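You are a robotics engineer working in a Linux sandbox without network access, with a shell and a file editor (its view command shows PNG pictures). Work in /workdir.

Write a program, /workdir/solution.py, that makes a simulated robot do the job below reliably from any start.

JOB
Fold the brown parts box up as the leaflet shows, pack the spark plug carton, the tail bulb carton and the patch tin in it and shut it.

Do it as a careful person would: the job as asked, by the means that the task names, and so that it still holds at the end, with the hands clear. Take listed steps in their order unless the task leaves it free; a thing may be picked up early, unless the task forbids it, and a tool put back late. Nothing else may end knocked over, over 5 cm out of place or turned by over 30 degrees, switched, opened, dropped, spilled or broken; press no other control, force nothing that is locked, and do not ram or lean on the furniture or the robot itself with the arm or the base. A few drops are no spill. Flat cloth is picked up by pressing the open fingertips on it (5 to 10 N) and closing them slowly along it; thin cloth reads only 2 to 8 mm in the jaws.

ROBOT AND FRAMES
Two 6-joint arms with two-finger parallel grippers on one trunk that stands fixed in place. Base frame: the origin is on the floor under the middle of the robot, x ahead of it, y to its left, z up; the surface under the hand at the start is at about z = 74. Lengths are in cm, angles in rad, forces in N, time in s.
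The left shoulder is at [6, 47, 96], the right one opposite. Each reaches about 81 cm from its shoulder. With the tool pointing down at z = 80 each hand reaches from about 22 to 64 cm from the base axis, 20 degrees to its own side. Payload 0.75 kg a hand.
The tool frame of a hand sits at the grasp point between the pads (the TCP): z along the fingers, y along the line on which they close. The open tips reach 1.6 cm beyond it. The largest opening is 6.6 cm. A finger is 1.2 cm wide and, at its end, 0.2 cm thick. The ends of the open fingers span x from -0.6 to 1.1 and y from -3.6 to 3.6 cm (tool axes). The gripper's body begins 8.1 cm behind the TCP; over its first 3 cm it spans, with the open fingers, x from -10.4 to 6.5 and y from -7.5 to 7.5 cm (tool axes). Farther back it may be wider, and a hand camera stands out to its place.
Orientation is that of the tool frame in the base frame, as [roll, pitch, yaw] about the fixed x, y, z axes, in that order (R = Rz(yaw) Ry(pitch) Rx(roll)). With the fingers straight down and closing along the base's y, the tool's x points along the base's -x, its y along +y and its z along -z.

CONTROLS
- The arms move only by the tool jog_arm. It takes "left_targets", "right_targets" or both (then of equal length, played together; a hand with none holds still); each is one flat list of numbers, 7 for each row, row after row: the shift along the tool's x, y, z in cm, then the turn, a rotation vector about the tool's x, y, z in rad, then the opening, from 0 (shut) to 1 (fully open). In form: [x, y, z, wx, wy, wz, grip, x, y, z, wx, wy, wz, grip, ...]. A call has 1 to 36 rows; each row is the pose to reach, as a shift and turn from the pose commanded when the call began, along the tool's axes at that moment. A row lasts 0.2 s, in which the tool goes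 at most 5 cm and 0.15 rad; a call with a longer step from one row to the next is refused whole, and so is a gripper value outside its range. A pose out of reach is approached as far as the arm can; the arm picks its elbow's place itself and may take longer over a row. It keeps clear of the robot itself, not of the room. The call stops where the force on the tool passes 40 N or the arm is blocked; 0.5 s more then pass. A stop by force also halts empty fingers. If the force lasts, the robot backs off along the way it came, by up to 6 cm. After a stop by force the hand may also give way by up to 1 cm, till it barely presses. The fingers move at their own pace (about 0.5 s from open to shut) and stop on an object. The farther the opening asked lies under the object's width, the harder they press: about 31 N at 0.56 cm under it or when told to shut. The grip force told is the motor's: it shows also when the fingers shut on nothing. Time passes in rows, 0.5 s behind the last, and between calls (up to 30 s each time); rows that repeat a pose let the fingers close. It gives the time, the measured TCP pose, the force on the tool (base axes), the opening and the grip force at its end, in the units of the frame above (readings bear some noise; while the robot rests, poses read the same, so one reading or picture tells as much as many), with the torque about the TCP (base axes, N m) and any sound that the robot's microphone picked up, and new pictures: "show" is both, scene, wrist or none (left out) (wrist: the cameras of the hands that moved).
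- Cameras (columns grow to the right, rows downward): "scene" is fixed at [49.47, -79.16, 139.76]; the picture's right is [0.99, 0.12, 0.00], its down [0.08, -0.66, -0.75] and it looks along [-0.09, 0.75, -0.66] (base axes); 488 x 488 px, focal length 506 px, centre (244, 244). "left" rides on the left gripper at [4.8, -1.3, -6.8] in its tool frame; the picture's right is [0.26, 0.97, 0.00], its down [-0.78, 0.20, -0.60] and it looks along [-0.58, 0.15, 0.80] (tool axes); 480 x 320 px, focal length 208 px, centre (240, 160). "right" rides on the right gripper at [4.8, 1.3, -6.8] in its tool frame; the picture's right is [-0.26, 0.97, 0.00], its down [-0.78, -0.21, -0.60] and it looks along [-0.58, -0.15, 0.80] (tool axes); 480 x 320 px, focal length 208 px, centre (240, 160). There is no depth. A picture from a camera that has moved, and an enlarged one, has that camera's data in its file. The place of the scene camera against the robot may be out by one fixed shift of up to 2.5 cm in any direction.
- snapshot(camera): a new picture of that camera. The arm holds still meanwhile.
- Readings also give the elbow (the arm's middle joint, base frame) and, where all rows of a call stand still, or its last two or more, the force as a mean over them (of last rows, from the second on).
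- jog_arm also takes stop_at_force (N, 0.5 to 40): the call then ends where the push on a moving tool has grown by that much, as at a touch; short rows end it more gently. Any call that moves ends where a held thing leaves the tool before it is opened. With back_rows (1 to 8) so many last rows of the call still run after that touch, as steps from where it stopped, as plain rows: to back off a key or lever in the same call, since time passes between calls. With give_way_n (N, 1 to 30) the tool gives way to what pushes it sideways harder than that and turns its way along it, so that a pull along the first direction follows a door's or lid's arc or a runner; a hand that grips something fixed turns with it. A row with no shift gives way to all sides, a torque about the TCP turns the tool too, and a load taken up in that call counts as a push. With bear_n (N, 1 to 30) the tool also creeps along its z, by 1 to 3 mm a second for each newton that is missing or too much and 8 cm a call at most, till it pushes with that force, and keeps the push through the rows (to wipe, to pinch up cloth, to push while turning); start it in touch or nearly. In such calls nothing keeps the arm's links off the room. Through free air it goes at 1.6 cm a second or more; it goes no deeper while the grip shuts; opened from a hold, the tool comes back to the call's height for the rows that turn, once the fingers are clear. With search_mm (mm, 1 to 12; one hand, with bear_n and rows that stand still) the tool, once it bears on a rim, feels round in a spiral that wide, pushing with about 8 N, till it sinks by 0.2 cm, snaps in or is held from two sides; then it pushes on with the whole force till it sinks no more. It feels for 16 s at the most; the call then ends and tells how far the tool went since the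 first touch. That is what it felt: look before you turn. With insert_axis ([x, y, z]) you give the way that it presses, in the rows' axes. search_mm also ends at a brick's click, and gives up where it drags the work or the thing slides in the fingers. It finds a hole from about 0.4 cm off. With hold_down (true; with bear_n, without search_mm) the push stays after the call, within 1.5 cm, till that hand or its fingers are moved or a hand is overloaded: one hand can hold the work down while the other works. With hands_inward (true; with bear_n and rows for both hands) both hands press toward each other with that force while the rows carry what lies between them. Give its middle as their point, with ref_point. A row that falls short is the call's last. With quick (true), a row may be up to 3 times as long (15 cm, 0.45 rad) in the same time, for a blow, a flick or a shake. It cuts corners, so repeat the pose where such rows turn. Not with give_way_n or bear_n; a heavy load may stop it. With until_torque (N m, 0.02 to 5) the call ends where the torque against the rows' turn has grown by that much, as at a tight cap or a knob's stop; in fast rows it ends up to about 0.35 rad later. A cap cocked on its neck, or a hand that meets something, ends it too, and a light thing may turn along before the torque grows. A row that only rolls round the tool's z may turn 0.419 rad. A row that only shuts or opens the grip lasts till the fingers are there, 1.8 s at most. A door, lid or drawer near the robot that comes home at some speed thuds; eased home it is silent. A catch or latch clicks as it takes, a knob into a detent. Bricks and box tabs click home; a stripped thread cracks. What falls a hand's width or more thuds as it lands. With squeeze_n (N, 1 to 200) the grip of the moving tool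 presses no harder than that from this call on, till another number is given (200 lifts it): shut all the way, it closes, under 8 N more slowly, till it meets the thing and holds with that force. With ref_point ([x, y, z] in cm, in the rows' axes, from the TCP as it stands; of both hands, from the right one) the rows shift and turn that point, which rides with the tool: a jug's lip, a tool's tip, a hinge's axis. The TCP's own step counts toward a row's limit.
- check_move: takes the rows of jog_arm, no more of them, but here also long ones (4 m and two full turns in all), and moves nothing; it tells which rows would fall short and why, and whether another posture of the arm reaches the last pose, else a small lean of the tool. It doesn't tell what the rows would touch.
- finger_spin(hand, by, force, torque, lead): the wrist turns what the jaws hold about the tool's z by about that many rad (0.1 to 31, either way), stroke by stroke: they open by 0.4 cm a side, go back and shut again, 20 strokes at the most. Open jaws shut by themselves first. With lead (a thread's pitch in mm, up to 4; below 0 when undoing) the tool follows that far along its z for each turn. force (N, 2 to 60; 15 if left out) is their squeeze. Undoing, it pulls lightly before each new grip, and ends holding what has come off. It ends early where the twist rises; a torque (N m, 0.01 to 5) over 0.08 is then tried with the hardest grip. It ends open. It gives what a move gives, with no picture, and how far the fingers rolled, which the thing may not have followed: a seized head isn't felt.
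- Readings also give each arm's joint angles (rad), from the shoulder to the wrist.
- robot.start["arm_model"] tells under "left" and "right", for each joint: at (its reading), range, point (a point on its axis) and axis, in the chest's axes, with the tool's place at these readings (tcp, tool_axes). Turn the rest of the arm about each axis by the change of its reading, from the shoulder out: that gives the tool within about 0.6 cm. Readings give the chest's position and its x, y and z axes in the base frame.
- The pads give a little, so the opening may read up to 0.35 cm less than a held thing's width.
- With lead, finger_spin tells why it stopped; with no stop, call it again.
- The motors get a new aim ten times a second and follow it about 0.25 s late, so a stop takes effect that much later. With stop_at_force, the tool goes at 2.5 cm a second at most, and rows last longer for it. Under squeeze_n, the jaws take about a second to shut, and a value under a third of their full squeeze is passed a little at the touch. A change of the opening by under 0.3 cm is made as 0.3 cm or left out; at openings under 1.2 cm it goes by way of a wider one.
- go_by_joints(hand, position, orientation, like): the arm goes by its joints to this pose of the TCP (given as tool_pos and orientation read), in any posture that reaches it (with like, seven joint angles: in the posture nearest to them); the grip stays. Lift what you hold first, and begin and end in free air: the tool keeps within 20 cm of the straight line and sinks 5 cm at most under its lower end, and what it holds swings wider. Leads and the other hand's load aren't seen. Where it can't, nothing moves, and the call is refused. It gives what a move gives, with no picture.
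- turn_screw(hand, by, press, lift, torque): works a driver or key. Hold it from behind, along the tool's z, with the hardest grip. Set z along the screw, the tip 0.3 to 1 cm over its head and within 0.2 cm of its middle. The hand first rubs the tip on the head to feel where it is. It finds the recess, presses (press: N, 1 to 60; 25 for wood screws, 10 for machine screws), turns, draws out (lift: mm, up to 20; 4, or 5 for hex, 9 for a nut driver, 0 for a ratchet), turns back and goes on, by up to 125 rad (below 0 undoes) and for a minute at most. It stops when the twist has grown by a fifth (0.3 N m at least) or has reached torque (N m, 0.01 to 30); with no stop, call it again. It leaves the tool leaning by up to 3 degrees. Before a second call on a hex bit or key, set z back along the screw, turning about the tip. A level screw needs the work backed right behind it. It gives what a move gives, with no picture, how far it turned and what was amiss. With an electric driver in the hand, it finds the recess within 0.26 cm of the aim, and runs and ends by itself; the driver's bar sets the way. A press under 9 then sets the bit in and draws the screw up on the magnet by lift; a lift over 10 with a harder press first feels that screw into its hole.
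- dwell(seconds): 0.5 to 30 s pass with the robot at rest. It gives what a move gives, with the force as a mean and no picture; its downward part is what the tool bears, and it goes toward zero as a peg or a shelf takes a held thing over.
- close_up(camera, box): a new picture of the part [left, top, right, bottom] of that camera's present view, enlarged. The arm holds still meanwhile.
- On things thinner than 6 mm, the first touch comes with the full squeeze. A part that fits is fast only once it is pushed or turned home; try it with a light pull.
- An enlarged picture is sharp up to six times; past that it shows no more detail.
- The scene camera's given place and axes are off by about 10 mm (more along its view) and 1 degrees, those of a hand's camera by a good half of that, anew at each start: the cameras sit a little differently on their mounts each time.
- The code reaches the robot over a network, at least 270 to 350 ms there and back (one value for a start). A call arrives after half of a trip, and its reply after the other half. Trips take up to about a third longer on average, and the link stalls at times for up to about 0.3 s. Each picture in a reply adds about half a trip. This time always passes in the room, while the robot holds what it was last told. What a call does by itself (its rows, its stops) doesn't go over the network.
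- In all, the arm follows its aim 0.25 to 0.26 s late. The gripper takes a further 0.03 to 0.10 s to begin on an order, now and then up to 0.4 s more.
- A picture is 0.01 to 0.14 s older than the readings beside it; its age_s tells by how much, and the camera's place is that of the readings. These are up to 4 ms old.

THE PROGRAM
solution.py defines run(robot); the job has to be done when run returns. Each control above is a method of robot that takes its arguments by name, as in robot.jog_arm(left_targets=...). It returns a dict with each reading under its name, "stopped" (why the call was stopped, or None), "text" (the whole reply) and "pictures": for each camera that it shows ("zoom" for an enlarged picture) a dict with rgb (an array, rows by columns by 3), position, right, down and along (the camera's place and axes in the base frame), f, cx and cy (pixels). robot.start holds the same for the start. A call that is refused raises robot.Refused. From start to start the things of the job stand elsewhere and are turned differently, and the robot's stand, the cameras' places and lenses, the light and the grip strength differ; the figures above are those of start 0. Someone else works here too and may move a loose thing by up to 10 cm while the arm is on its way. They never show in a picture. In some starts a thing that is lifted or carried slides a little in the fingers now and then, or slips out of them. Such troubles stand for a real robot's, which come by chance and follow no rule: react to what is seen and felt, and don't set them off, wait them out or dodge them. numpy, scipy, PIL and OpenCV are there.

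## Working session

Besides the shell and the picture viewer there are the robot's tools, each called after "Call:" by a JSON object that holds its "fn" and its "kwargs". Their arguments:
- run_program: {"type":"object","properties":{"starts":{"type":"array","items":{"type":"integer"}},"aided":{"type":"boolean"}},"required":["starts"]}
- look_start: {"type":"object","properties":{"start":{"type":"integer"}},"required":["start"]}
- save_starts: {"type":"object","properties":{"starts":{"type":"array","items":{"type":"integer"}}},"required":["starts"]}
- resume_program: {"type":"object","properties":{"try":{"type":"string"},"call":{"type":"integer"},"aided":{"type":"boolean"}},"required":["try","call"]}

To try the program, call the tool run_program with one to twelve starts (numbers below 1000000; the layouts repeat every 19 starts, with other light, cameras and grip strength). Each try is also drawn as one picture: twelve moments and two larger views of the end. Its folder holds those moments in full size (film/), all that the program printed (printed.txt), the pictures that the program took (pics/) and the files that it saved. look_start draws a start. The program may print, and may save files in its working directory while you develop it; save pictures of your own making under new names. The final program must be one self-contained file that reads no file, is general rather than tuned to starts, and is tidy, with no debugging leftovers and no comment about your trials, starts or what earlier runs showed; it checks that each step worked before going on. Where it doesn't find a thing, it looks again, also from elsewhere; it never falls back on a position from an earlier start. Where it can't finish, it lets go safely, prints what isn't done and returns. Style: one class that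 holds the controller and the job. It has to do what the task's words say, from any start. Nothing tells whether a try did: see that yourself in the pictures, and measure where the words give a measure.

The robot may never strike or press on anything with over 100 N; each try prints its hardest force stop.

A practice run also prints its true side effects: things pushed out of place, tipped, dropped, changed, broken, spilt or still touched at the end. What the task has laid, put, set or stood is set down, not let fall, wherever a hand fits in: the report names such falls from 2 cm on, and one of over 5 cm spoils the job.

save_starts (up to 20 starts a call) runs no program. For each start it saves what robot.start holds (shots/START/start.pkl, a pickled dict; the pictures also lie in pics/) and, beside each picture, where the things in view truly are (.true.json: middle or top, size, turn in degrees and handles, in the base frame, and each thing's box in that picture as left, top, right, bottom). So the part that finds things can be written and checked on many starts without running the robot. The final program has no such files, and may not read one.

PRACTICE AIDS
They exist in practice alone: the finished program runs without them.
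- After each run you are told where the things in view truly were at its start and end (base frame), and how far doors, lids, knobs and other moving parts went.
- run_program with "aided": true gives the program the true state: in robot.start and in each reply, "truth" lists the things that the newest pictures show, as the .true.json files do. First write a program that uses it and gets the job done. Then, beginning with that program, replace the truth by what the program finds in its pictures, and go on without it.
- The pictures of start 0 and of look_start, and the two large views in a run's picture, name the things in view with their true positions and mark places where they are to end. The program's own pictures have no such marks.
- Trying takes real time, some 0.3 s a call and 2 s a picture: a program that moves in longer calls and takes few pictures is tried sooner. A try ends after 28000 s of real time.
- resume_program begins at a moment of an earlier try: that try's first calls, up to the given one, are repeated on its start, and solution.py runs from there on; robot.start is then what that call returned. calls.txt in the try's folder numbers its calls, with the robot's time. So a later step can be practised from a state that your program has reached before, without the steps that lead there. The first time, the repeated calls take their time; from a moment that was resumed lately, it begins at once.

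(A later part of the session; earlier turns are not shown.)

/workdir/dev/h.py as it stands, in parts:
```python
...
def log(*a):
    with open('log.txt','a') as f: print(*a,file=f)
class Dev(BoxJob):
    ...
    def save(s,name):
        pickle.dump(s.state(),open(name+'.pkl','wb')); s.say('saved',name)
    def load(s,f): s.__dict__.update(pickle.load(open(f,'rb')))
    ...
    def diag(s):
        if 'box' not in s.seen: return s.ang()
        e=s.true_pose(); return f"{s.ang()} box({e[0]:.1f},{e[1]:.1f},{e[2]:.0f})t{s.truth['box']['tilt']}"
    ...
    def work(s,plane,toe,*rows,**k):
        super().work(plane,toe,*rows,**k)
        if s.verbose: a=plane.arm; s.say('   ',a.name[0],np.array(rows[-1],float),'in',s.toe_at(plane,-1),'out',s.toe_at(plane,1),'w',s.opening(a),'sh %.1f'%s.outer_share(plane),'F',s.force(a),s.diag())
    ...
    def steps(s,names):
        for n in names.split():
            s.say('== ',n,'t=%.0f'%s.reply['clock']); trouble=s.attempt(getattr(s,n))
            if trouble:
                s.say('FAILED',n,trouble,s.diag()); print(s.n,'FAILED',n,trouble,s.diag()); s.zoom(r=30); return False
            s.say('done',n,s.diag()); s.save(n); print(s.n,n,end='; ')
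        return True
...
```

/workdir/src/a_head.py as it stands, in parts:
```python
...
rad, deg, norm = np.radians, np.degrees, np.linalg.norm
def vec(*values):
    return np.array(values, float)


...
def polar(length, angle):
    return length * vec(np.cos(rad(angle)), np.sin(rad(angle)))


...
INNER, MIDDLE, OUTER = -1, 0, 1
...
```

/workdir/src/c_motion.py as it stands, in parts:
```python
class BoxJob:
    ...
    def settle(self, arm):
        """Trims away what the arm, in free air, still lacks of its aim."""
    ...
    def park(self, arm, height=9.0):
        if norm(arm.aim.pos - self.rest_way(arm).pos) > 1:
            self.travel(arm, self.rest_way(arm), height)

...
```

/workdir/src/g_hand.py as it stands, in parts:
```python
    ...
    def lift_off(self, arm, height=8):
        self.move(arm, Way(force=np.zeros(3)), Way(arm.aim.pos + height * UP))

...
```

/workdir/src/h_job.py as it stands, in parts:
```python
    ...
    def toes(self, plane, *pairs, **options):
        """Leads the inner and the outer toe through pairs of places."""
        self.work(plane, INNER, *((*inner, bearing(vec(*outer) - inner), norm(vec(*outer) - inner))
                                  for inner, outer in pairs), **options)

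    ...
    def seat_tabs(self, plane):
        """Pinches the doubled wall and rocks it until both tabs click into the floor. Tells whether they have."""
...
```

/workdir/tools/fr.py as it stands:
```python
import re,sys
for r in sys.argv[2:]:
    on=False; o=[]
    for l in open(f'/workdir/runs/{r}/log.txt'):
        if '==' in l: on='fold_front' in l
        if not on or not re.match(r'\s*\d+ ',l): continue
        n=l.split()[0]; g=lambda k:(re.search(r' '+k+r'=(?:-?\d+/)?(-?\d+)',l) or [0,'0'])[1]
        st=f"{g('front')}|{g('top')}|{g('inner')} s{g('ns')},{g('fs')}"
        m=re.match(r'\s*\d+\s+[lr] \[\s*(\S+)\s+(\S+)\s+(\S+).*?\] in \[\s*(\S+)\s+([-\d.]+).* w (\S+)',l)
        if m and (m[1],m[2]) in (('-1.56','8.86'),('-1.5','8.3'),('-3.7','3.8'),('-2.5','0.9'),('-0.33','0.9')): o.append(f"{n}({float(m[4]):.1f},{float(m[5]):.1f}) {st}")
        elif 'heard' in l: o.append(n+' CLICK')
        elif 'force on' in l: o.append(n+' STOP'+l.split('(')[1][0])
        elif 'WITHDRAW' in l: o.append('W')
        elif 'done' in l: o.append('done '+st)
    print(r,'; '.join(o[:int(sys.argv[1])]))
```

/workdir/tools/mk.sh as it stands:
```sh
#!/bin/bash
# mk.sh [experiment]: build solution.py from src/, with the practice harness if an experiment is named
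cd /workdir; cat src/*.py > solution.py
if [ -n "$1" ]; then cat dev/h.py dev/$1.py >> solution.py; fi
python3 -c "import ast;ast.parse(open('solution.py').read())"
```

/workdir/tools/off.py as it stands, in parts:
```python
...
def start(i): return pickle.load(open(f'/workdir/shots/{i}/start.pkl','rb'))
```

View /tmp/m.png

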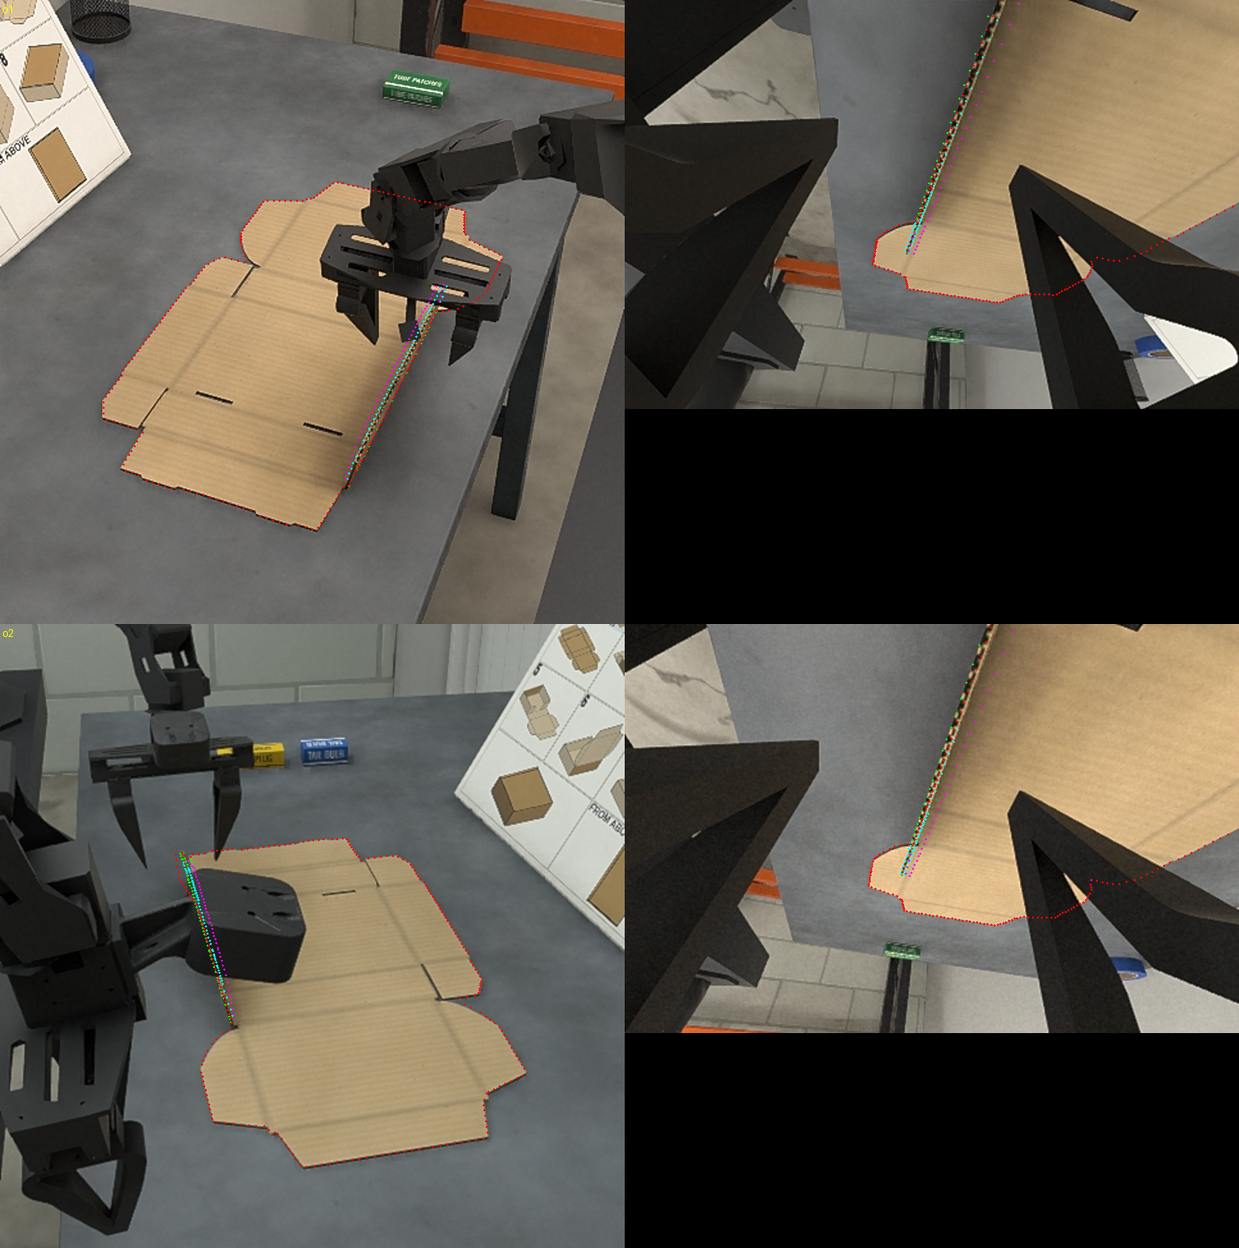

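```bash
cd /workdir; python3 tools/fr.py 6 081_start{11,12,0,1,2,4,13,14,15} | cut -c1-220; awk '/== +fold_front/{f=1} f' runs/081_start9/log.txt | awk '$1>=326 && $1<=372' | cut -c1-190 | sed -E 's/ +/ /g; s/(nfe|nbe|ffe|fbe)=[0-9\/?]+ //g'
```

```text
081_start11 315(-1.2,8.8) 86|20|9 s87,86; 316(-3.9,4.2) 90|93|17 s90,90; 319(-2.8,1.4) 90|98|54 s90,90; 325 CLICK; 326(-0.7,1.2) 90|80|100 s89,89; done 0|0|0 s0,0
081_start12 361(-1.1,8.8) 89|6|22 s87,86; 362(-3.8,4.4) 90|69|40 s88,87; 365(-3.0,1.6) 90|98|51 s90,90; 371 CLICK; 372(-0.9,1.3) 90|80|101 s89,89; done 0|0|0 s0,0
081_start0 377(-1.4,8.8) 90|20|3 s85,84; 378(-3.8,5.2) 91|53|47 s85,85; 381(-2.8,1.2) 88|89|66 s89,89; 387 CLICK; 388(-0.8,1.0) 90|79|101 s89,89; done 0|0|0 s0,0
081_start1 394(-1.4,8.8) 90|9|17 s83,86; 395(-3.9,4.5) 91|60|48 s86,86; 398(-2.7,1.1) 88|88|68 s89,89; 407(-0.9,1.1) 90|76|104 s89,89; 420 CLICK; done 0|0|0 s0,0
081_start2 391(-1.3,8.8) 90|20|3 s86,85; 392(-3.9,4.2) 90|65|50 s86,86; 397(-2.6,1.0) 89|91|66 s89,89; 406(-0.6,0.7) 90|79|102 s89,89; 408 CLICK; done 0|0|0 s0,0
081_start4 408(-1.2,8.8) 87|19|8 s85,83; 409(-4.0,4.4) 91|54|59 s85,85; 412(-2.9,1.5) 89|55|97 s86,86; 422(-0.6,1.1) 90|60|119 s88,88; 461(-1.3,8.0) 52|34|70 s85,83; 462(-3.8,3.8) 85|38|87 s85,85
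081_start13 486(-1.2,8.6) 89|21|7 s85,84; 487(-3.8,4.6) 91|49|57 s85,85; 490(-3.0,1.0) 88|58|86 s86,86; 500(-0.6,0.5) 90|60|120 s88,88; 538(-1.4,8.1) 52|33|71 s85,84; 539(-3.6,3.9) 85|37|85 s85,85
081_start14 370(-1.3,8.7) 90|13|16 s85,84; 371(-3.9,4.8) 91|44|62 s85,84; 374(-2.8,1.0) 88|53|97 s86,86; 383(-0.8,0.8) 90|60|120 s88,88; 434(-1.3,8.3) 54|33|69 s85,84; 435(-3.5,4.0) 87|38|84 s85,84
081_start15 372(-1.1,9.1) 88|22|4 s79,87; 373(-3.8,4.8) 91|31|75 s82,87; 377(-3.2,1.1) 89|32|106 s85,86; 392(-1.4,0.7) 90|28|129 s88,88; 434(-1.2,8.1) 52|17|78 s79,87; 435(-4.1,5.0) 91|13|89 s82,87
326 l [ 7.19 5.42 -47.94 5.52] in [7.23 5.21] out [10.91 1.16] w 5.47 sh 0.4 F [ 1 -1 2] front=34 top=15 ns=85 fs=83 box(36.8,-0.6,179)t0
329 l [ -1.56 8.86 -47.94 5.52] in [-1.25 8.84] out [2.42 4.78] w 5.47 sh 0.2 F [ 3 -3 1] front=89 top=21 inner=4 ns=85 fs=83 box(36.8,-0.6,179)t0
330 l [ -3.7 3.8 -13.39 4.32] in [-3.97 4.66] out [0.35 3.56] w 4.46 sh -0.2 F [ 3 -5 8] front=91 top=53 inner=54 ns=85 fs=85 box(36.8,-0.6,179)t0
333 STOPPED stopped in row 8 (left hand): the held thing left the tool; the comman [[-0.7, 1.3, 0.2], [-0.8, -0.9, -0.4]]
334 STOPPED stopped in row 1 (left hand): the held thing left the tool; the comman [[-0.7, 2.2, -0.1], [-0.5, 0.4, 0.0]]
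335 l [-2.5 0.9 0. 2.9] in [-2.44 0.84] out [0.3 0.85] w 2.74 sh -0.4 F [ 2 -2 1] front=88 top=64 inner=94 ns=87 fs=87 box(36.7,-0.5,179)t0
336 l [-0.7 0.8 0. 2. ] in [-1.79 0.7 ] out [0.15 0.7 ] w 1.94 sh 0.4 F [-2 2 -2] front=89 top=63 inner=105 ns=88 fs=88 box(36.5,-0.5,179)t0
337 l [-0.33 0.85 0. 1. 0. 0. 0. ] in [-0.78 0.58] out [0.04 0.58] w 0.82 sh 0.8 F [-2 4 0] front=90 top=64 inner=115 ns=88 fs=88 box(36.5,-
338 l [-0.33 0.85 -5. 1. 0. 0. 0. ] in [-0.71 0.7 ] out [0.11 0.64] w 0.82 sh 1.4 F [-2 3 0] front=90 top=64 inner=116 ns=88 fs=88 box(36.5,-
339 l [-0.33 0.85 5. 1. 8. 0. 0. ] in [-0.32 0.48] out [0.53 0.56] w 0.86 sh -0.6 F [ 3 -4 11] front=90 top=65 inner=115 ns=88 fs=88 box(36.7,
340 l [-0.33 0.85 -6. 1. 0. 0. 0. ] in [-0.61 0.65] out [0.2 0.57] w 0.82 sh 1.5 F [-3 4 0] front=90 top=62 inner=117 back=-2 ns=88 fs=88 bo
341 l [-0.33 0.85 6. 1. 8. 0. 0. ] in [-0.35 0.41] out [0.51 0.5 ] w 0.86 sh -0.8 F [ 3 -4 9] front=90 top=63 inner=117 ns=88 fs=88 box(36.8,
342 l [-0.33 0.85 -7. 1. 0. 0. 0. ] in [-0.6 0.54] out [0.21 0.44] w 0.82 sh 0.9 F [-2 2 0] front=90 top=62 inner=118 ns=88 fs=88 box(36.5,-
343 l [-0.33 0.85 7. 1. 8. 0. 0. ] in [-0.39 0.37] out [0.51 0.48] w 0.9 sh -3.4 F [ 3 -5 8] front=90 top=62 inner=117 ns=88 fs=88 box(36.7,-
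344 l [-0.33 0.9 0. 1. 0. 0. 0. ] in [-0.74 0.57] out [0.08 0.58] w 0.82 sh 1.4 F [-3 4 -2] front=90 top=61 inner=119 ns=88 fs=88 box(36.4,-
345 l [-0.33 0.85 0. 1. 4. 0. 0. ] in [-0.63 0.42] out [0.23 0.43] w 0.86 sh 0.9 F [-1 1 10] front=90 top=60 inner=119 ns=88 fs=88 box(36.3,-
348 look () moved 0.2 pose [ 36.7 0. 179.8] err [0.44 0.42 0.77] share 0.99 [102] front=88/90 top=70/61 inner=110/119 ns=88/88 fs=89/88 fbe=93/87
353 NOTE right hand out of reach, approached as far as the arm can: row 2 (row 2: the arm would meet the robot's body; short by 0
354 NOTE right hand out of reach, approached as far as the arm can: row 5 (row 5: the arm would meet the other arm; short by 1.0 
355 NOTE right hand out of reach, approached as far as the arm can: row 2 (row 2: the arm would meet the other arm; short by 0.8 
359 NOTE right hand out of reach, approached as far as the arm can: row 3 (row 3: the arm would meet the robot's body; short by 0
365 NOTE right hand out of reach, approached as far as the arm can: row 3 (row 3: the arm would meet the robot's body; short by 0
369 l [-3. 12. -8.75 6.58] in [-3.12 11.76] out [ 3.4 10.77] w 6.59 sh 0.5 F [-2 3 -1] front=52 top=36 inner=71 ns=85 fs=83 box(36.4,-2.2,179)t0
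371 look () moved 2.1 pose [ 36.7 -2. 179.2] err [0.27 0.21 0.23] share 0.98 [-23, 82, 92, -5] front=49/52 top=39/36 inner=68/71 ns=86/85 fs=85/83 fbe=91/87
```

```bash
cd /workdir; cat >> dev/h.py <<'EOF'
import glob
def auto(robot,*runs):
    for pat in runs:
        for f in sorted(glob.glob(f'/workdir/runs/{pat}/*.pkl'),reverse=True):
            r=pickle.load(open(f,'rb'))['reply']
            if r['left_joint angles']==robot.start['left_joint angles'] or (abs(r['clock']-robot.start['clock'])<3 and norm(vec(*r['left_joint angles'],*r['right_joint angles'])-vec(*robot.start['left_joint angles'],*robot.start['right_joint angles']))<.01):
                d=Dev(robot); d.load(f); print('from',f.split('runs/')[1],end='; '); d.origin=os.path.basename(f)[:-4]; return d
    raise SystemExit('no checkpoint')
EOF
cat > dev/x4.py <<'EOF'
def roll_over(self, plane):
    self.save('pre_roll'); print(self.n,'pre_roll',end='; ')
    arc = [(polar(9, angle), polar(9, angle) + (3.7, -4.1)) for angle in (37, 50, 60, 70, 80, 90, 100)]
    self.toes(plane, arc[0])
    self.settle(plane.arm)
    self.toes(plane, *arc[1:], step=1)
    self.toes(plane, ((-2.85, 8.1), (.6, 4.1)), ((-3.7, 6.75), (.5, 3.6)), ((-3.9, 5.45), (.5, 3.3)), step=.7, turn=.07)
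    self.save('flat'); print(self.n,'flat',end='; ')
    self.work(plane, INNER, (-1.9, 5.9, -30, 2.8, 4), step=.5, turn=.07, rest=2)
    for up,press in ((5.4,10),(5,16),(4.6,20),(4.3,22)):
        self.work(plane, INNER, (-1.9, up, -20, 2.6, press), step=.5, turn=.07, rest=2)
    self.work(plane, INNER, (-3.3, 3.3, -10, 3.9, 3), step=.5, turn=.07, rest=2)
    self.lift_off(self.lid_arm, 10)
    self.park(self.lid_arm)
    self.toes(plane, ((-4.1, 2.7), (.4, 2.3)), ((-3.5, 1.6), (.4, 1.5)), ((-2.5, .9), (.4, .9)), step=.7, turn=.07)
    print(self.seat_tabs(plane), self.diag())
    raise SystemExit
Dev.roll_over=roll_over
Dev.press_wall=lambda s,c:None
def run(robot):
    d=auto(robot,'081_*')
    try: d.steps('fold_front')
    except SystemExit: pass
EOF
tools/mk.sh x4
```

```text
(no output)
```

Call:
{"fn": "resume_program", "kwargs": {"try": "081_start9", "call": 281, "aided": true}}

```text
start 9: the program ran to its end; ended at 845 s after 66 calls; force stops 0; side effects: none; picture: runs/082_start9/film.png
truly, at the start (base frame, cm): brown parts box middle [43.6, 6.5, 74.1], turned -172.0 degrees; spark plug carton middle [57.2, 31.6, 75.2], turned 135.0 degrees; brown parts box inside top [43.7, 6.3, 74.3], turned -172.0 degrees; tail bulb carton middle [42.2, 47.0, 75.3], turned 47.0 degrees; patch tin middle [43.3, -35.9, 75.0], turned -130.0 degrees; brown parts box right back ear middle [33.0, -5.3, 74.1], turned to 0.0 degrees (shut 90.0, open 0.0); brown parts box right side middle [31.5, 4.8, 74.1], turned to 0.0 degrees (shut 90.0, open 0.0); brown parts box inner wall middle [41.4, 22.3, 74.1], turned to -0.0 degrees (shut 90.0, open 0.0); brown parts box right lid wing middle [35.5, -15.1, 74.1], turned to 0.0 degrees (shut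 90.0, open 0.0); brown parts box wall top middle [41.8, 19.5, 74.1], turned to -0.0 degrees (shut 90.0, open 0.0); brown parts box right front ear middle [30.1, 14.9, 74.1], turned to -0.0 degrees (shut 90.0, open 0.0); brown parts box front wall middle [42.2, 16.6, 74.1], turned to -0.0 degrees (shut 90.0, open 0.0); brown parts box back wall middle [45.1, -3.6, 74.1], turned to -0.0 degrees (shut 90.0, open 0.0); brown parts box lid middle [46.5, -13.2, 74.1], turned to 0.0 degrees (shut 90.0, open 0.0); brown parts box left front ear middle [54.3, 18.4, 74.1], turned to -0.0 degrees (shut 90.0, open 0.0); brown parts box lid flap middle [47.8, -22.4, 74.1], turned to 0.0 degrees (shut 90.0, open 0.0)
truly, at the end (base frame, cm): brown parts box middle [37.5, -0.5, 74.1], turned 179.0 degrees; spark plug carton middle [54.6, 46.3, 75.2], turned 180.0 degrees; brown parts box inside top [37.5, -0.6, 74.3], turned 179.0 degrees; tail bulb carton middle [42.2, 47.0, 75.3], turned 47.0 degrees; patch tin middle [42.9, -47.6, 75.0], turned 179.0 degrees; brown parts box wall top middle [37.6, 6.9, 79.4], turned to 73.8 degrees (shut 90.0, open 0.0); brown parts box inner wall middle [37.6, 6.5, 76.9], turned to 105.1 degrees (shut 90.0, open 0.0); brown parts box front wall middle [37.6, 7.2, 76.7], turned to 89.7 degrees (shut 90.0, open 0.0); brown parts box left front ear middle [44.4, 6.8, 76.8], turned to 89.6 degrees (shut 90.0, open 0.0); brown parts box left side middle [47.2, -0.6, 76.7], turned to 88.5 degrees (shut 90.0, open 0.0); brown parts box right side middle [27.8, -0.3, 76.7], turned to 88.5 degrees (shut 90.0, open 0.0); brown parts box left back ear middle [44.2, -8.1, 76.8], turned to 86.8 degrees (shut 90.0, open 0.0); brown parts box right back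 ear middle [30.5, -7.8, 76.8], turned to 87.9 degrees (shut 90.0, open 0.0); brown parts box back wall middle [37.3, -10.7, 74.2], turned to 0.0 degrees (shut 90.0, open 0.0); brown parts box lid middle [37.1, -20.4, 74.2], turned to -0.0 degrees (shut 90.0, open 0.0); brown parts box lid flap middle [37.0, -29.6, 74.2], turned to 0.2 degrees (shut 90.0, open 0.0)
truly, parts that move: brown parts box right back ear turns from 90 (shut) to 0 (open) degrees: 0 at the start, -20.1 to 151.4 on the way, 87.9 at the end; brown parts box right side turns from 90 (shut) to 0 (open) degrees: 0 at the start, 0 to 143.5 on the way, 88.5 at the end; brown parts box inner wall turns from 90 (shut) to 0 (open) degrees: -0 at the start, -1.2 to 109 on the way, 105.1 at the end; brown parts box right lid wing turns from 90 (shut) to 0 (open) degrees: 0 at the start, 0 to 0.1 on the way, 0.1 at the end; brown parts box wall top turns from 90 (shut) to 0 (open) degrees: -0 at the start, -0 to 83.5 on the way, 73.8 at the end; brown parts box right front ear turns from 90 (shut) to 0 (open) degrees: -0 at the start, -20.2 to 151.6 on the way, 89.6 at the end; brown parts box front wall turns from 90 (shut) to 0 (open) degrees: -0 at the start, -1.9 to 91.2 on the way, 89.7 at the end; brown parts box back wall turns from 90 (shut) to 0 (open) degrees: -0 at the start, -2.1 to 0.5 on the way, 0 at the end
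from 081_start9/fold_ears.pkl; 322 pre_roll; 326 flat; False front=90 top=74 inner=105 ns=88 nfe=90 nbe=88 fs=88 ffe=90 fbe=87 box(37.5,-0.5,179)t0
```

```bash
cd /workdir; cat > tools/lg.sh <<'EOF'
#!/bin/bash
# lg.sh run from to : compact log
awk -v a=$2 -v b=$3 '$1>=a && $1<=b' /workdir/runs/$1/log.txt | sed -E 's/ +/ /g; s/(nfe|nbe|ffe|fbe)=[-0-9\/?]+ ?//g; s/\[ /[/g; s/ \]/]/g; s/sh -?[0-9.]+ //; s/stopped in row//' | cut -c1-${4:-170}
EOF
chmod +x tools/lg.sh; tools/lg.sh 082_start9 40 70; tools/lg.sh 082_start9 322 350
```

```text
322 look ('front',) moved 0.3 pose [37.1 0.2 179.5] err [0.13 0.62 0.52] share 1.00 [74] front=36/35 top=0/16 inner=16/1 ns=86/85 fs=84/83 
322 saved pre_roll
323 l [7.19 5.42 -47.94 5.52] in [7.29 5.39] out [10.98 1.35] w 5.47 F [3 -1 2] front=35 top=16 ns=85 fs=83 box(37.0,-0.4,179)t0
325 l [-1.56 8.86 -47.94 5.52] in [-1.3 8.82] out [2.38 4.76] w 5.47 F [1 -4 1] front=89 top=22 inner=4 ns=85 fs=83 box(37.0,-0.4,179)t0
326 l [-3.9 5.45 -26.04 4.9] in [-3.78 5.72] out [0.58 3.56] w 4.86 F [3 -5 6] front=91 top=60 inner=26 ns=85 fs=84 box(37.0,-0.4,179)t0
326 saved flat
327 l [-1.9 5.9 -30. 2.8 4.] in [-2.25 6.23] out [0.87 4.41] w 3.62 F [-3 3 3] front=80 top=67 inner=21 ns=85 fs=83 box(37.0,-0.4,179)t0
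328 l [-1.9 5.4 -20. 2.6 10.] in [-2.05 5.57] out [1.05 4.42] w 3.31 F [-3 1 9] front=77 top=74 inner=28 ns=86 fs=86 box(37.0,-0.4,179)t0
329 l [-1.9 5. -20. 2.6 16.] in [-1.87 5.09] out [1.26 3.96] w 3.33 F [-5 4 16] front=75 top=84 inner=28 ns=90 fs=90 box(37.0,-0.4,179)t0
330 l [-1.9 4.6 -20. 2.6 20.] in [-1.93 4.94] out [1.2 3.79] w 3.33 F [-2 2 22] front=76 top=78 inner=37 ns=90 fs=90 box(37.0,-0.4,179)t0
331 l [-1.9 4.3 -20. 2.6 22.] in [-1.95 4.68] out [1.18 3.53] w 3.34 F [-3 2 25] front=78 top=62 inner=61 ns=90 fs=90 box(37.0,-0.4,179)t0
332 l [-3.3 3.3 -10. 3.9 3.] in [-3.38 3.15] out [0.43 2.49] w 3.86 F [1 -1 3] front=85 top=72 inner=63 ns=89 fs=89 box(37.0,-0.4,179)t0
335 l [-2.5 0.9 0. 2.9] in [-2.78 1.11] out [0.05 1.09] w 2.83 F [1 -1 2] front=88 top=81 inner=76 ns=89 fs=89 box(37.3,-0.4,178)t0
336 STOPPED  4 (left hand): the held thing left the tool; the comman [[-0.7, 0.8, 1.3], [0.9, -0.7, -0.3]]
337 l [-0.7 0.8 0. 2.] in [-1.93 1.02] out [0.09 0.99] w 2.02 F [-4 4 1] front=89 top=82 inner=84 ns=89 fs=89 box(37.3,-0.4,178)t0
338 l [-0.33 0.85 0. 1. 0. 0. 0.] in [-0.93 1.09] out [-0.11 1.08] w 0.82 F [-3 3 0] front=90 top=71 inner=109 ns=88 fs=88 box(37.2,-0.5,179)t0
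339 l [-0.33 0.85 -5. 1. 0. 0. 0.] in [-0.84 1.17] out [-0.02 1.09] w 0.82 F [-2 2 1] front=90 top=71 inner=109 ns=88 fs=88 box(37.2,-0.5,178)t5
340 l [-0.33 0.85 5. 1. 8. 0. 0.] in [-0.62 0.91] out [0.26 0.99] w 0.88 F [4 -6 16] front=90 top=74 inner=106 ns=88 fs=88 box(37.4,-0.2,179)t0
341 l [-0.33 0.85 -6. 1. 0. 0. 0.] in [-0.61 1.05] out [0.21 0.97] w 0.83 F [-2 2 2] front=90 top=74 inner=106 back=-2 ns=88 fs=88 box(37.4,-0.2,179)t5
342 l [-0.33 0.85 6. 1. 8. 0. 0.] in [-0.49 0.9] out [0.41 1.] w 0.9 F [3 -5 16] front=90 top=76 inner=105 ns=89 fs=89 box(37.4,0.0,179)t0
343 l [-0.33 0.85 -7. 1. 0. 0. 0.] in [-0.65 1.05] out [0.17 0.95] w 0.83 F [-3 2 1] front=90 top=75 inner=105 ns=89 fs=89 box(37.5,-0.2,179)t6
344 l [-0.33 0.85 7. 1. 8. 0. 0.] in [-0.5 0.8] out [0.4 0.9] w 0.91 F [4 -5 14] front=90 top=77 inner=103 ns=89 fs=89 box(37.4,0.0,179)t0
345 l [-0.33 0.9 0. 1. 0. 0. 0.] in [-0.56 0.88] out [0.27 0.88] w 0.83 F [-4 2 0] front=90 top=74 inner=106 ns=88 fs=88 box(37.5,-0.1,179)t0
346 l [-0.33 0.85 0. 1. 4. 0. 0.] in [-0.62 0.88] out [0.24 0.88] w 0.86 F [0 0 13] front=90 top=74 inner=106 ns=88 fs=88 box(37.4,-0.1,179)t0
347 l [-3. 12. -8.75 6.58] in [-3.11 11.76] out [3.41 10.79] w 6.59 F [-3 2 0] front=90 top=74 inner=105 ns=88 fs=88 box(37.5,-0.5,179)t0
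```

```bash
cd /workdir; cat > dev/x4.py <<'EOF'
def roll_over(self, plane):
    arc = [(polar(9, angle), polar(9, angle) + (3.7, -4.1)) for angle in (37, 50, 60, 70, 80, 90, 100)]
    self.toes(plane, arc[0])
    self.settle(plane.arm)
    self.toes(plane, *arc[1:], step=1, squeeze_n=30)
    self.toes(plane, ((-2.85, 8.1), (.6, 4.1)), ((-3.5, 6.75), (.4, 3.9)), ((-3.4, 5.9), (.3, 3.9)), step=.7, turn=.07)
    self.work(plane, INNER, (-2.7, 6, -32, 3.5, 3, 1), (-1.9, 6, -36, 2.6, 6, 3), step=.5, turn=.07, rest=2)
    for up,press,span in ((5.6,10,2.6),(5.2,14,2.6),(4.8,16,2.5),(4.5,16,2.5)):
        self.work(plane, INNER, (-1.9, up, -34, span, press, 3), step=.5, turn=.07, rest=2)
    self.work(plane, INNER, (-3.5, 3.4, -14, 4, 4), step=.5, turn=.07, rest=2)
    self.lift_off(self.lid_arm, 10)
    self.park(self.lid_arm)
    self.toes(plane, ((-4.1, 2.7), (.4, 2.3)), ((-3.5, 1.6), (.4, 1.5)), ((-2.5, .9), (.4, .9)), step=.7, turn=.07)
    print(self.seat_tabs(plane), self.diag())
    raise SystemExit
Dev.roll_over=roll_over
Dev.press_wall=lambda s,c:None
def run(robot):
    d=auto(robot,'081_*')
    try: d.steps('fold_front')
    except SystemExit: pass
EOF
tools/mk.sh x4
```

```text
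(no output)
```

Call:
{"fn": "resume_program", "kwargs": {"try": "081_start9", "call": 281, "aided": true}}

```text
start 9: the program ran to its end; ended at 845 s after 67 calls; force stops 0; side effects: none; picture: runs/083_start9/film.png
truly, at the start (base frame, cm): brown parts box middle [43.6, 6.5, 74.1], turned -172.0 degrees; spark plug carton middle [57.2, 31.6, 75.2], turned 135.0 degrees; brown parts box inside top [43.7, 6.3, 74.3], turned -172.0 degrees; tail bulb carton middle [42.2, 47.0, 75.3], turned 47.0 degrees; patch tin middle [43.3, -35.9, 75.0], turned -130.0 degrees; brown parts box right back ear middle [33.0, -5.3, 74.1], turned to 0.0 degrees (shut 90.0, open 0.0); brown parts box right side middle [31.5, 4.8, 74.1], turned to 0.0 degrees (shut 90.0, open 0.0); brown parts box inner wall middle [41.4, 22.3, 74.1], turned to -0.0 degrees (shut 90.0, open 0.0); brown parts box right lid wing middle [35.5, -15.1, 74.1], turned to 0.0 degrees (shut 90.0, open 0.0); brown parts box wall top middle [41.8, 19.5, 74.1], turned to -0.0 degrees (shut 90.0, open 0.0); brown parts box right front ear middle [30.1, 14.9, 74.1], turned to -0.0 degrees (shut 90.0, open 0.0); brown parts box front wall middle [42.2, 16.6, 74.1], turned to -0.0 degrees (shut 90.0, open 0.0); brown parts box back wall middle [45.1, -3.6, 74.1], turned to -0.0 degrees (shut 90.0, open 0.0); brown parts box lid middle [46.5, -13.2, 74.1], turned to 0.0 degrees (shut 90.0, open 0.0); brown parts box left front ear middle [54.3, 18.4, 74.1], turned to -0.0 degrees (shut 90.0, open 0.0); brown parts box lid flap middle [47.8, -22.4, 74.1], turned to 0.0 degrees (shut 90.0, open 0.0)
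truly, at the end (base frame, cm): brown parts box middle [37.3, -0.3, 74.2], turned 179.0 degrees; spark plug carton middle [54.6, 46.3, 75.2], turned 180.0 degrees; brown parts box inside top [37.3, -0.5, 74.3], turned 179.0 degrees; tail bulb carton middle [42.2, 47.0, 75.3], turned 47.0 degrees; patch tin middle [42.9, -47.6, 75.0], turned 179.0 degrees; brown parts box wall top middle [37.4, 7.0, 79.3], turned to 79.8 degrees (shut 90.0, open 0.0); brown parts box inner wall middle [37.4, 6.6, 76.9], turned to 99.3 degrees (shut 90.0, open 0.0); brown parts box front wall middle [37.4, 7.4, 76.7], turned to 89.5 degrees (shut 90.0, open 0.0); brown parts box left front ear middle [44.2, 6.9, 76.8], turned to 89.6 degrees (shut 90.0, open 0.0); brown parts box left side middle [47.0, -0.5, 76.7], turned to 88.8 degrees (shut 90.0, open 0.0); brown parts box right side middle [27.6, -0.1, 76.7], turned to 88.8 degrees (shut 90.0, open 0.0); brown parts box left back ear middle [44.0, -7.9, 76.8], turned to 86.7 degrees (shut 90.0, open 0.0); brown parts box right back ear middle [30.3, -7.6, 76.8], turned to 87.8 degrees (shut 90.0, open 0.0); brown parts box back wall middle [37.1, -10.5, 74.2], turned to -0.0 degrees (shut 90.0, open 0.0); brown parts box lid middle [36.9, -20.2, 74.1], turned to 0.0 degrees (shut 90.0, open 0.0); brown parts box lid flap middle [36.7, -29.5, 74.2], turned to 0.2 degrees (shut 90.0, open 0.0)
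truly, parts that move: brown parts box right back ear turns from 90 (shut) to 0 (open) degrees: 0 at the start, 0 to 88.3 on the way, 87.8 at the end; brown parts box right side turns from 90 (shut) to 0 (open) degrees: 0 at the start, 0 to 90.3 on the way, 88.8 at the end; brown parts box inner wall turns from 90 (shut) to 0 (open) degrees: -0 at the start, -1.2 to 106.1 on the way, 99.3 at the end; brown parts box right lid wing turns from 90 (shut) to 0 (open) degrees: 0 at the start, 0 to 0.1 on the way, 0.1 at the end; brown parts box wall top turns from 90 (shut) to 0 (open) degrees: -0 at the start, -0 to 98.3 on the way, 79.8 at the end; brown parts box right front ear turns from 90 (shut) to 0 (open) degrees: -0 at the start, -0 to 103.7 on the way, 89.6 at the end; brown parts box front wall turns from 90 (shut) to 0 (open) degrees: -0 at the start, -0.6 to 91.3 on the way, 89.5 at the end; brown parts box back wall turns from 90 (shut) to 0 (open) degrees: -0 at the start, -1.6 to 0.1 on the way, -0 at the end
from 081_start9/fold_ears.pkl; True front=90 top=80 inner=99 ns=89 nfe=90 nbe=88 fs=89 ffe=90 fbe=87 box(37.3,-0.3,179)t0
```

```bash
cd /workdir; tools/lg.sh 083_start9 322 350
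```

```text
323 l [9.7 0.5 -42. 3.5] in [7.16 2.73] out [9.75 0.39] w 3.49 F [2 -2 2] top=15 ns=85 fs=83 box(36.9,-0.3,179)t0
325 l [13. 4. -48. 3.5] in [10.61 6.61] out [12.93 4.04] w 3.47 F [-1 1 2] front=34 top=16 ns=85 fs=83 box(36.9,-0.3,179)t0
327 look ('front',) moved 0.2 pose [37. 0.3 179.7] err [0.08 0.59 0.65] share 1.01 [74] front=36/34 top=0/16 inner=16/1 ns=86/85 fs=84/83 
328 l [7.19 5.42 -47.94 5.52] in [7.23 5.32] out [10.88 1.25] w 5.47 F [1 -1 2] front=34 top=16 ns=85 fs=83 box(36.9,-0.3,179)t0
329 l [-1.56 8.86 -47.94 5.52] in [-1.31 8.57] out [2.37 4.51] w 5.47 F [2 -3 3] front=89 top=23 inner=4 ns=85 fs=83 box(36.9,-0.3,179)t0
330 l [-3.4 5.9 -28.39 4.21] in [-3.39 6.23] out [0.26 4.19] w 4.18 F [4 -5 7] front=91 top=60 inner=16 ns=85 fs=83 box(36.9,-0.3,179)t0
331 l [-1.9 6. -36. 2.6 6. 3.] in [-2.27 6.09] out [-0.09 4.48] w 2.7 F [-6 1 4] front=91 top=62 inner=10 ns=85 fs=84 box(36.9,-0.4,179)t0
332 l [-1.9 5.6 -34. 2.6 10. 3.] in [-2.22 5.56] out [0.05 4.01] w 2.75 F [-3 -1 9] front=89 top=76 inner=12 ns=86 fs=86 box(36.9,-0.4,179)t0
333 l [-1.9 5.2 -34. 2.6 14. 3.] in [-2.07 4.77] out [0.08 3.32] w 2.59 F [-6 1 10] front=88 top=97 inner=12 ns=90 fs=91 box(36.9,-0.4,179)t0
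334 l [-1.9 4.8 -34. 2.5 16. 3.] in [-2.01 4.52] out [0.13 3.08] w 2.58 F [-3 -1 14] front=88 top=98 inner=19 ns=90 fs=91 box(36.9,-0.4,179)t0
335 l [-1.9 4.5 -34. 2.5 16. 3.] in [-2.06 4.24] out [0.08 2.79] w 2.58 F [-4 1 14] front=88 top=98 inner=29 ns=90 fs=91 box(36.9,-0.4,179)t0
336 l [-3.5 3.4 -14. 4. 4.] in [-3.71 3.14] out [0.19 2.18] w 4.02 F [4 -1 5] front=88 top=97 inner=30 ns=90 fs=91 box(36.9,-0.4,179)t0
339 l [-2.5 0.9 0. 2.9] in [-3.09 1.39] out [-0.18 1.34] w 2.91 F [1 -1 4] front=89 top=98 inner=56 ns=90 fs=90 box(37.0,-0.6,178)t0
340 l [-0.7 0.8 0. 2.] in [-2.46 1.21] out [-0.16 1.16] w 2.3 F [-3 5 1] front=89 top=96 inner=64 ns=90 fs=90 box(36.9,-0.5,178)t0
341 l [-0.33 0.85 0. 1. 0. 0. 0.] in [-1.91 1.31] out [0.03 1.27] w 1.94 F [0 3 1] front=89 top=85 inner=80 ns=90 fs=90 box(37.0,-0.3,178)t0
342 l [-0.33 0.85 -5. 1. 0. 0. 0.] in [-1.2 1.3] out [-0.11 1.19] w 1.1 F [-2 2 -1] front=90 top=70 inner=106 ns=90 fs=90 box(37.1,-0.4,178)t0
343 l [-0.33 0.85 5. 1. 8. 0. 0.] in [-0.76 1.09] out [0.13 1.16] w 0.9 F [4 -5 16] front=90 top=76 inner=104 ns=89 fs=89 box(37.2,-0.2,179)t0
344 l [-0.33 0.85 -6. 1. 0. 0. 0.] in [-0.89 1.21] out [-0.05 1.11] w 0.85 F [-1 1 2] front=90 top=77 inner=104 back=-2 ns=89 fs=89 box(37.2,-0.4,179)t5
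345 NOTE heard: click, click
345 l [-0.33 0.85 6. 1. 8. 0. 0.] in [-0.69 0.97] out [0.21 1.05] w 0.9 F [3 -4 15] front=90 top=80 inner=101 ns=89 fs=89 box(37.2,-0.2,179)t0
346 l [-0.33 0.9 0. 1. 0. 0. 0.] in [-0.87 1.06] out [-0.02 1.06] w 0.85 F [-3 3 0] front=90 top=80 inner=101 ns=89 fs=89 box(37.3,-0.3,179)t0
```

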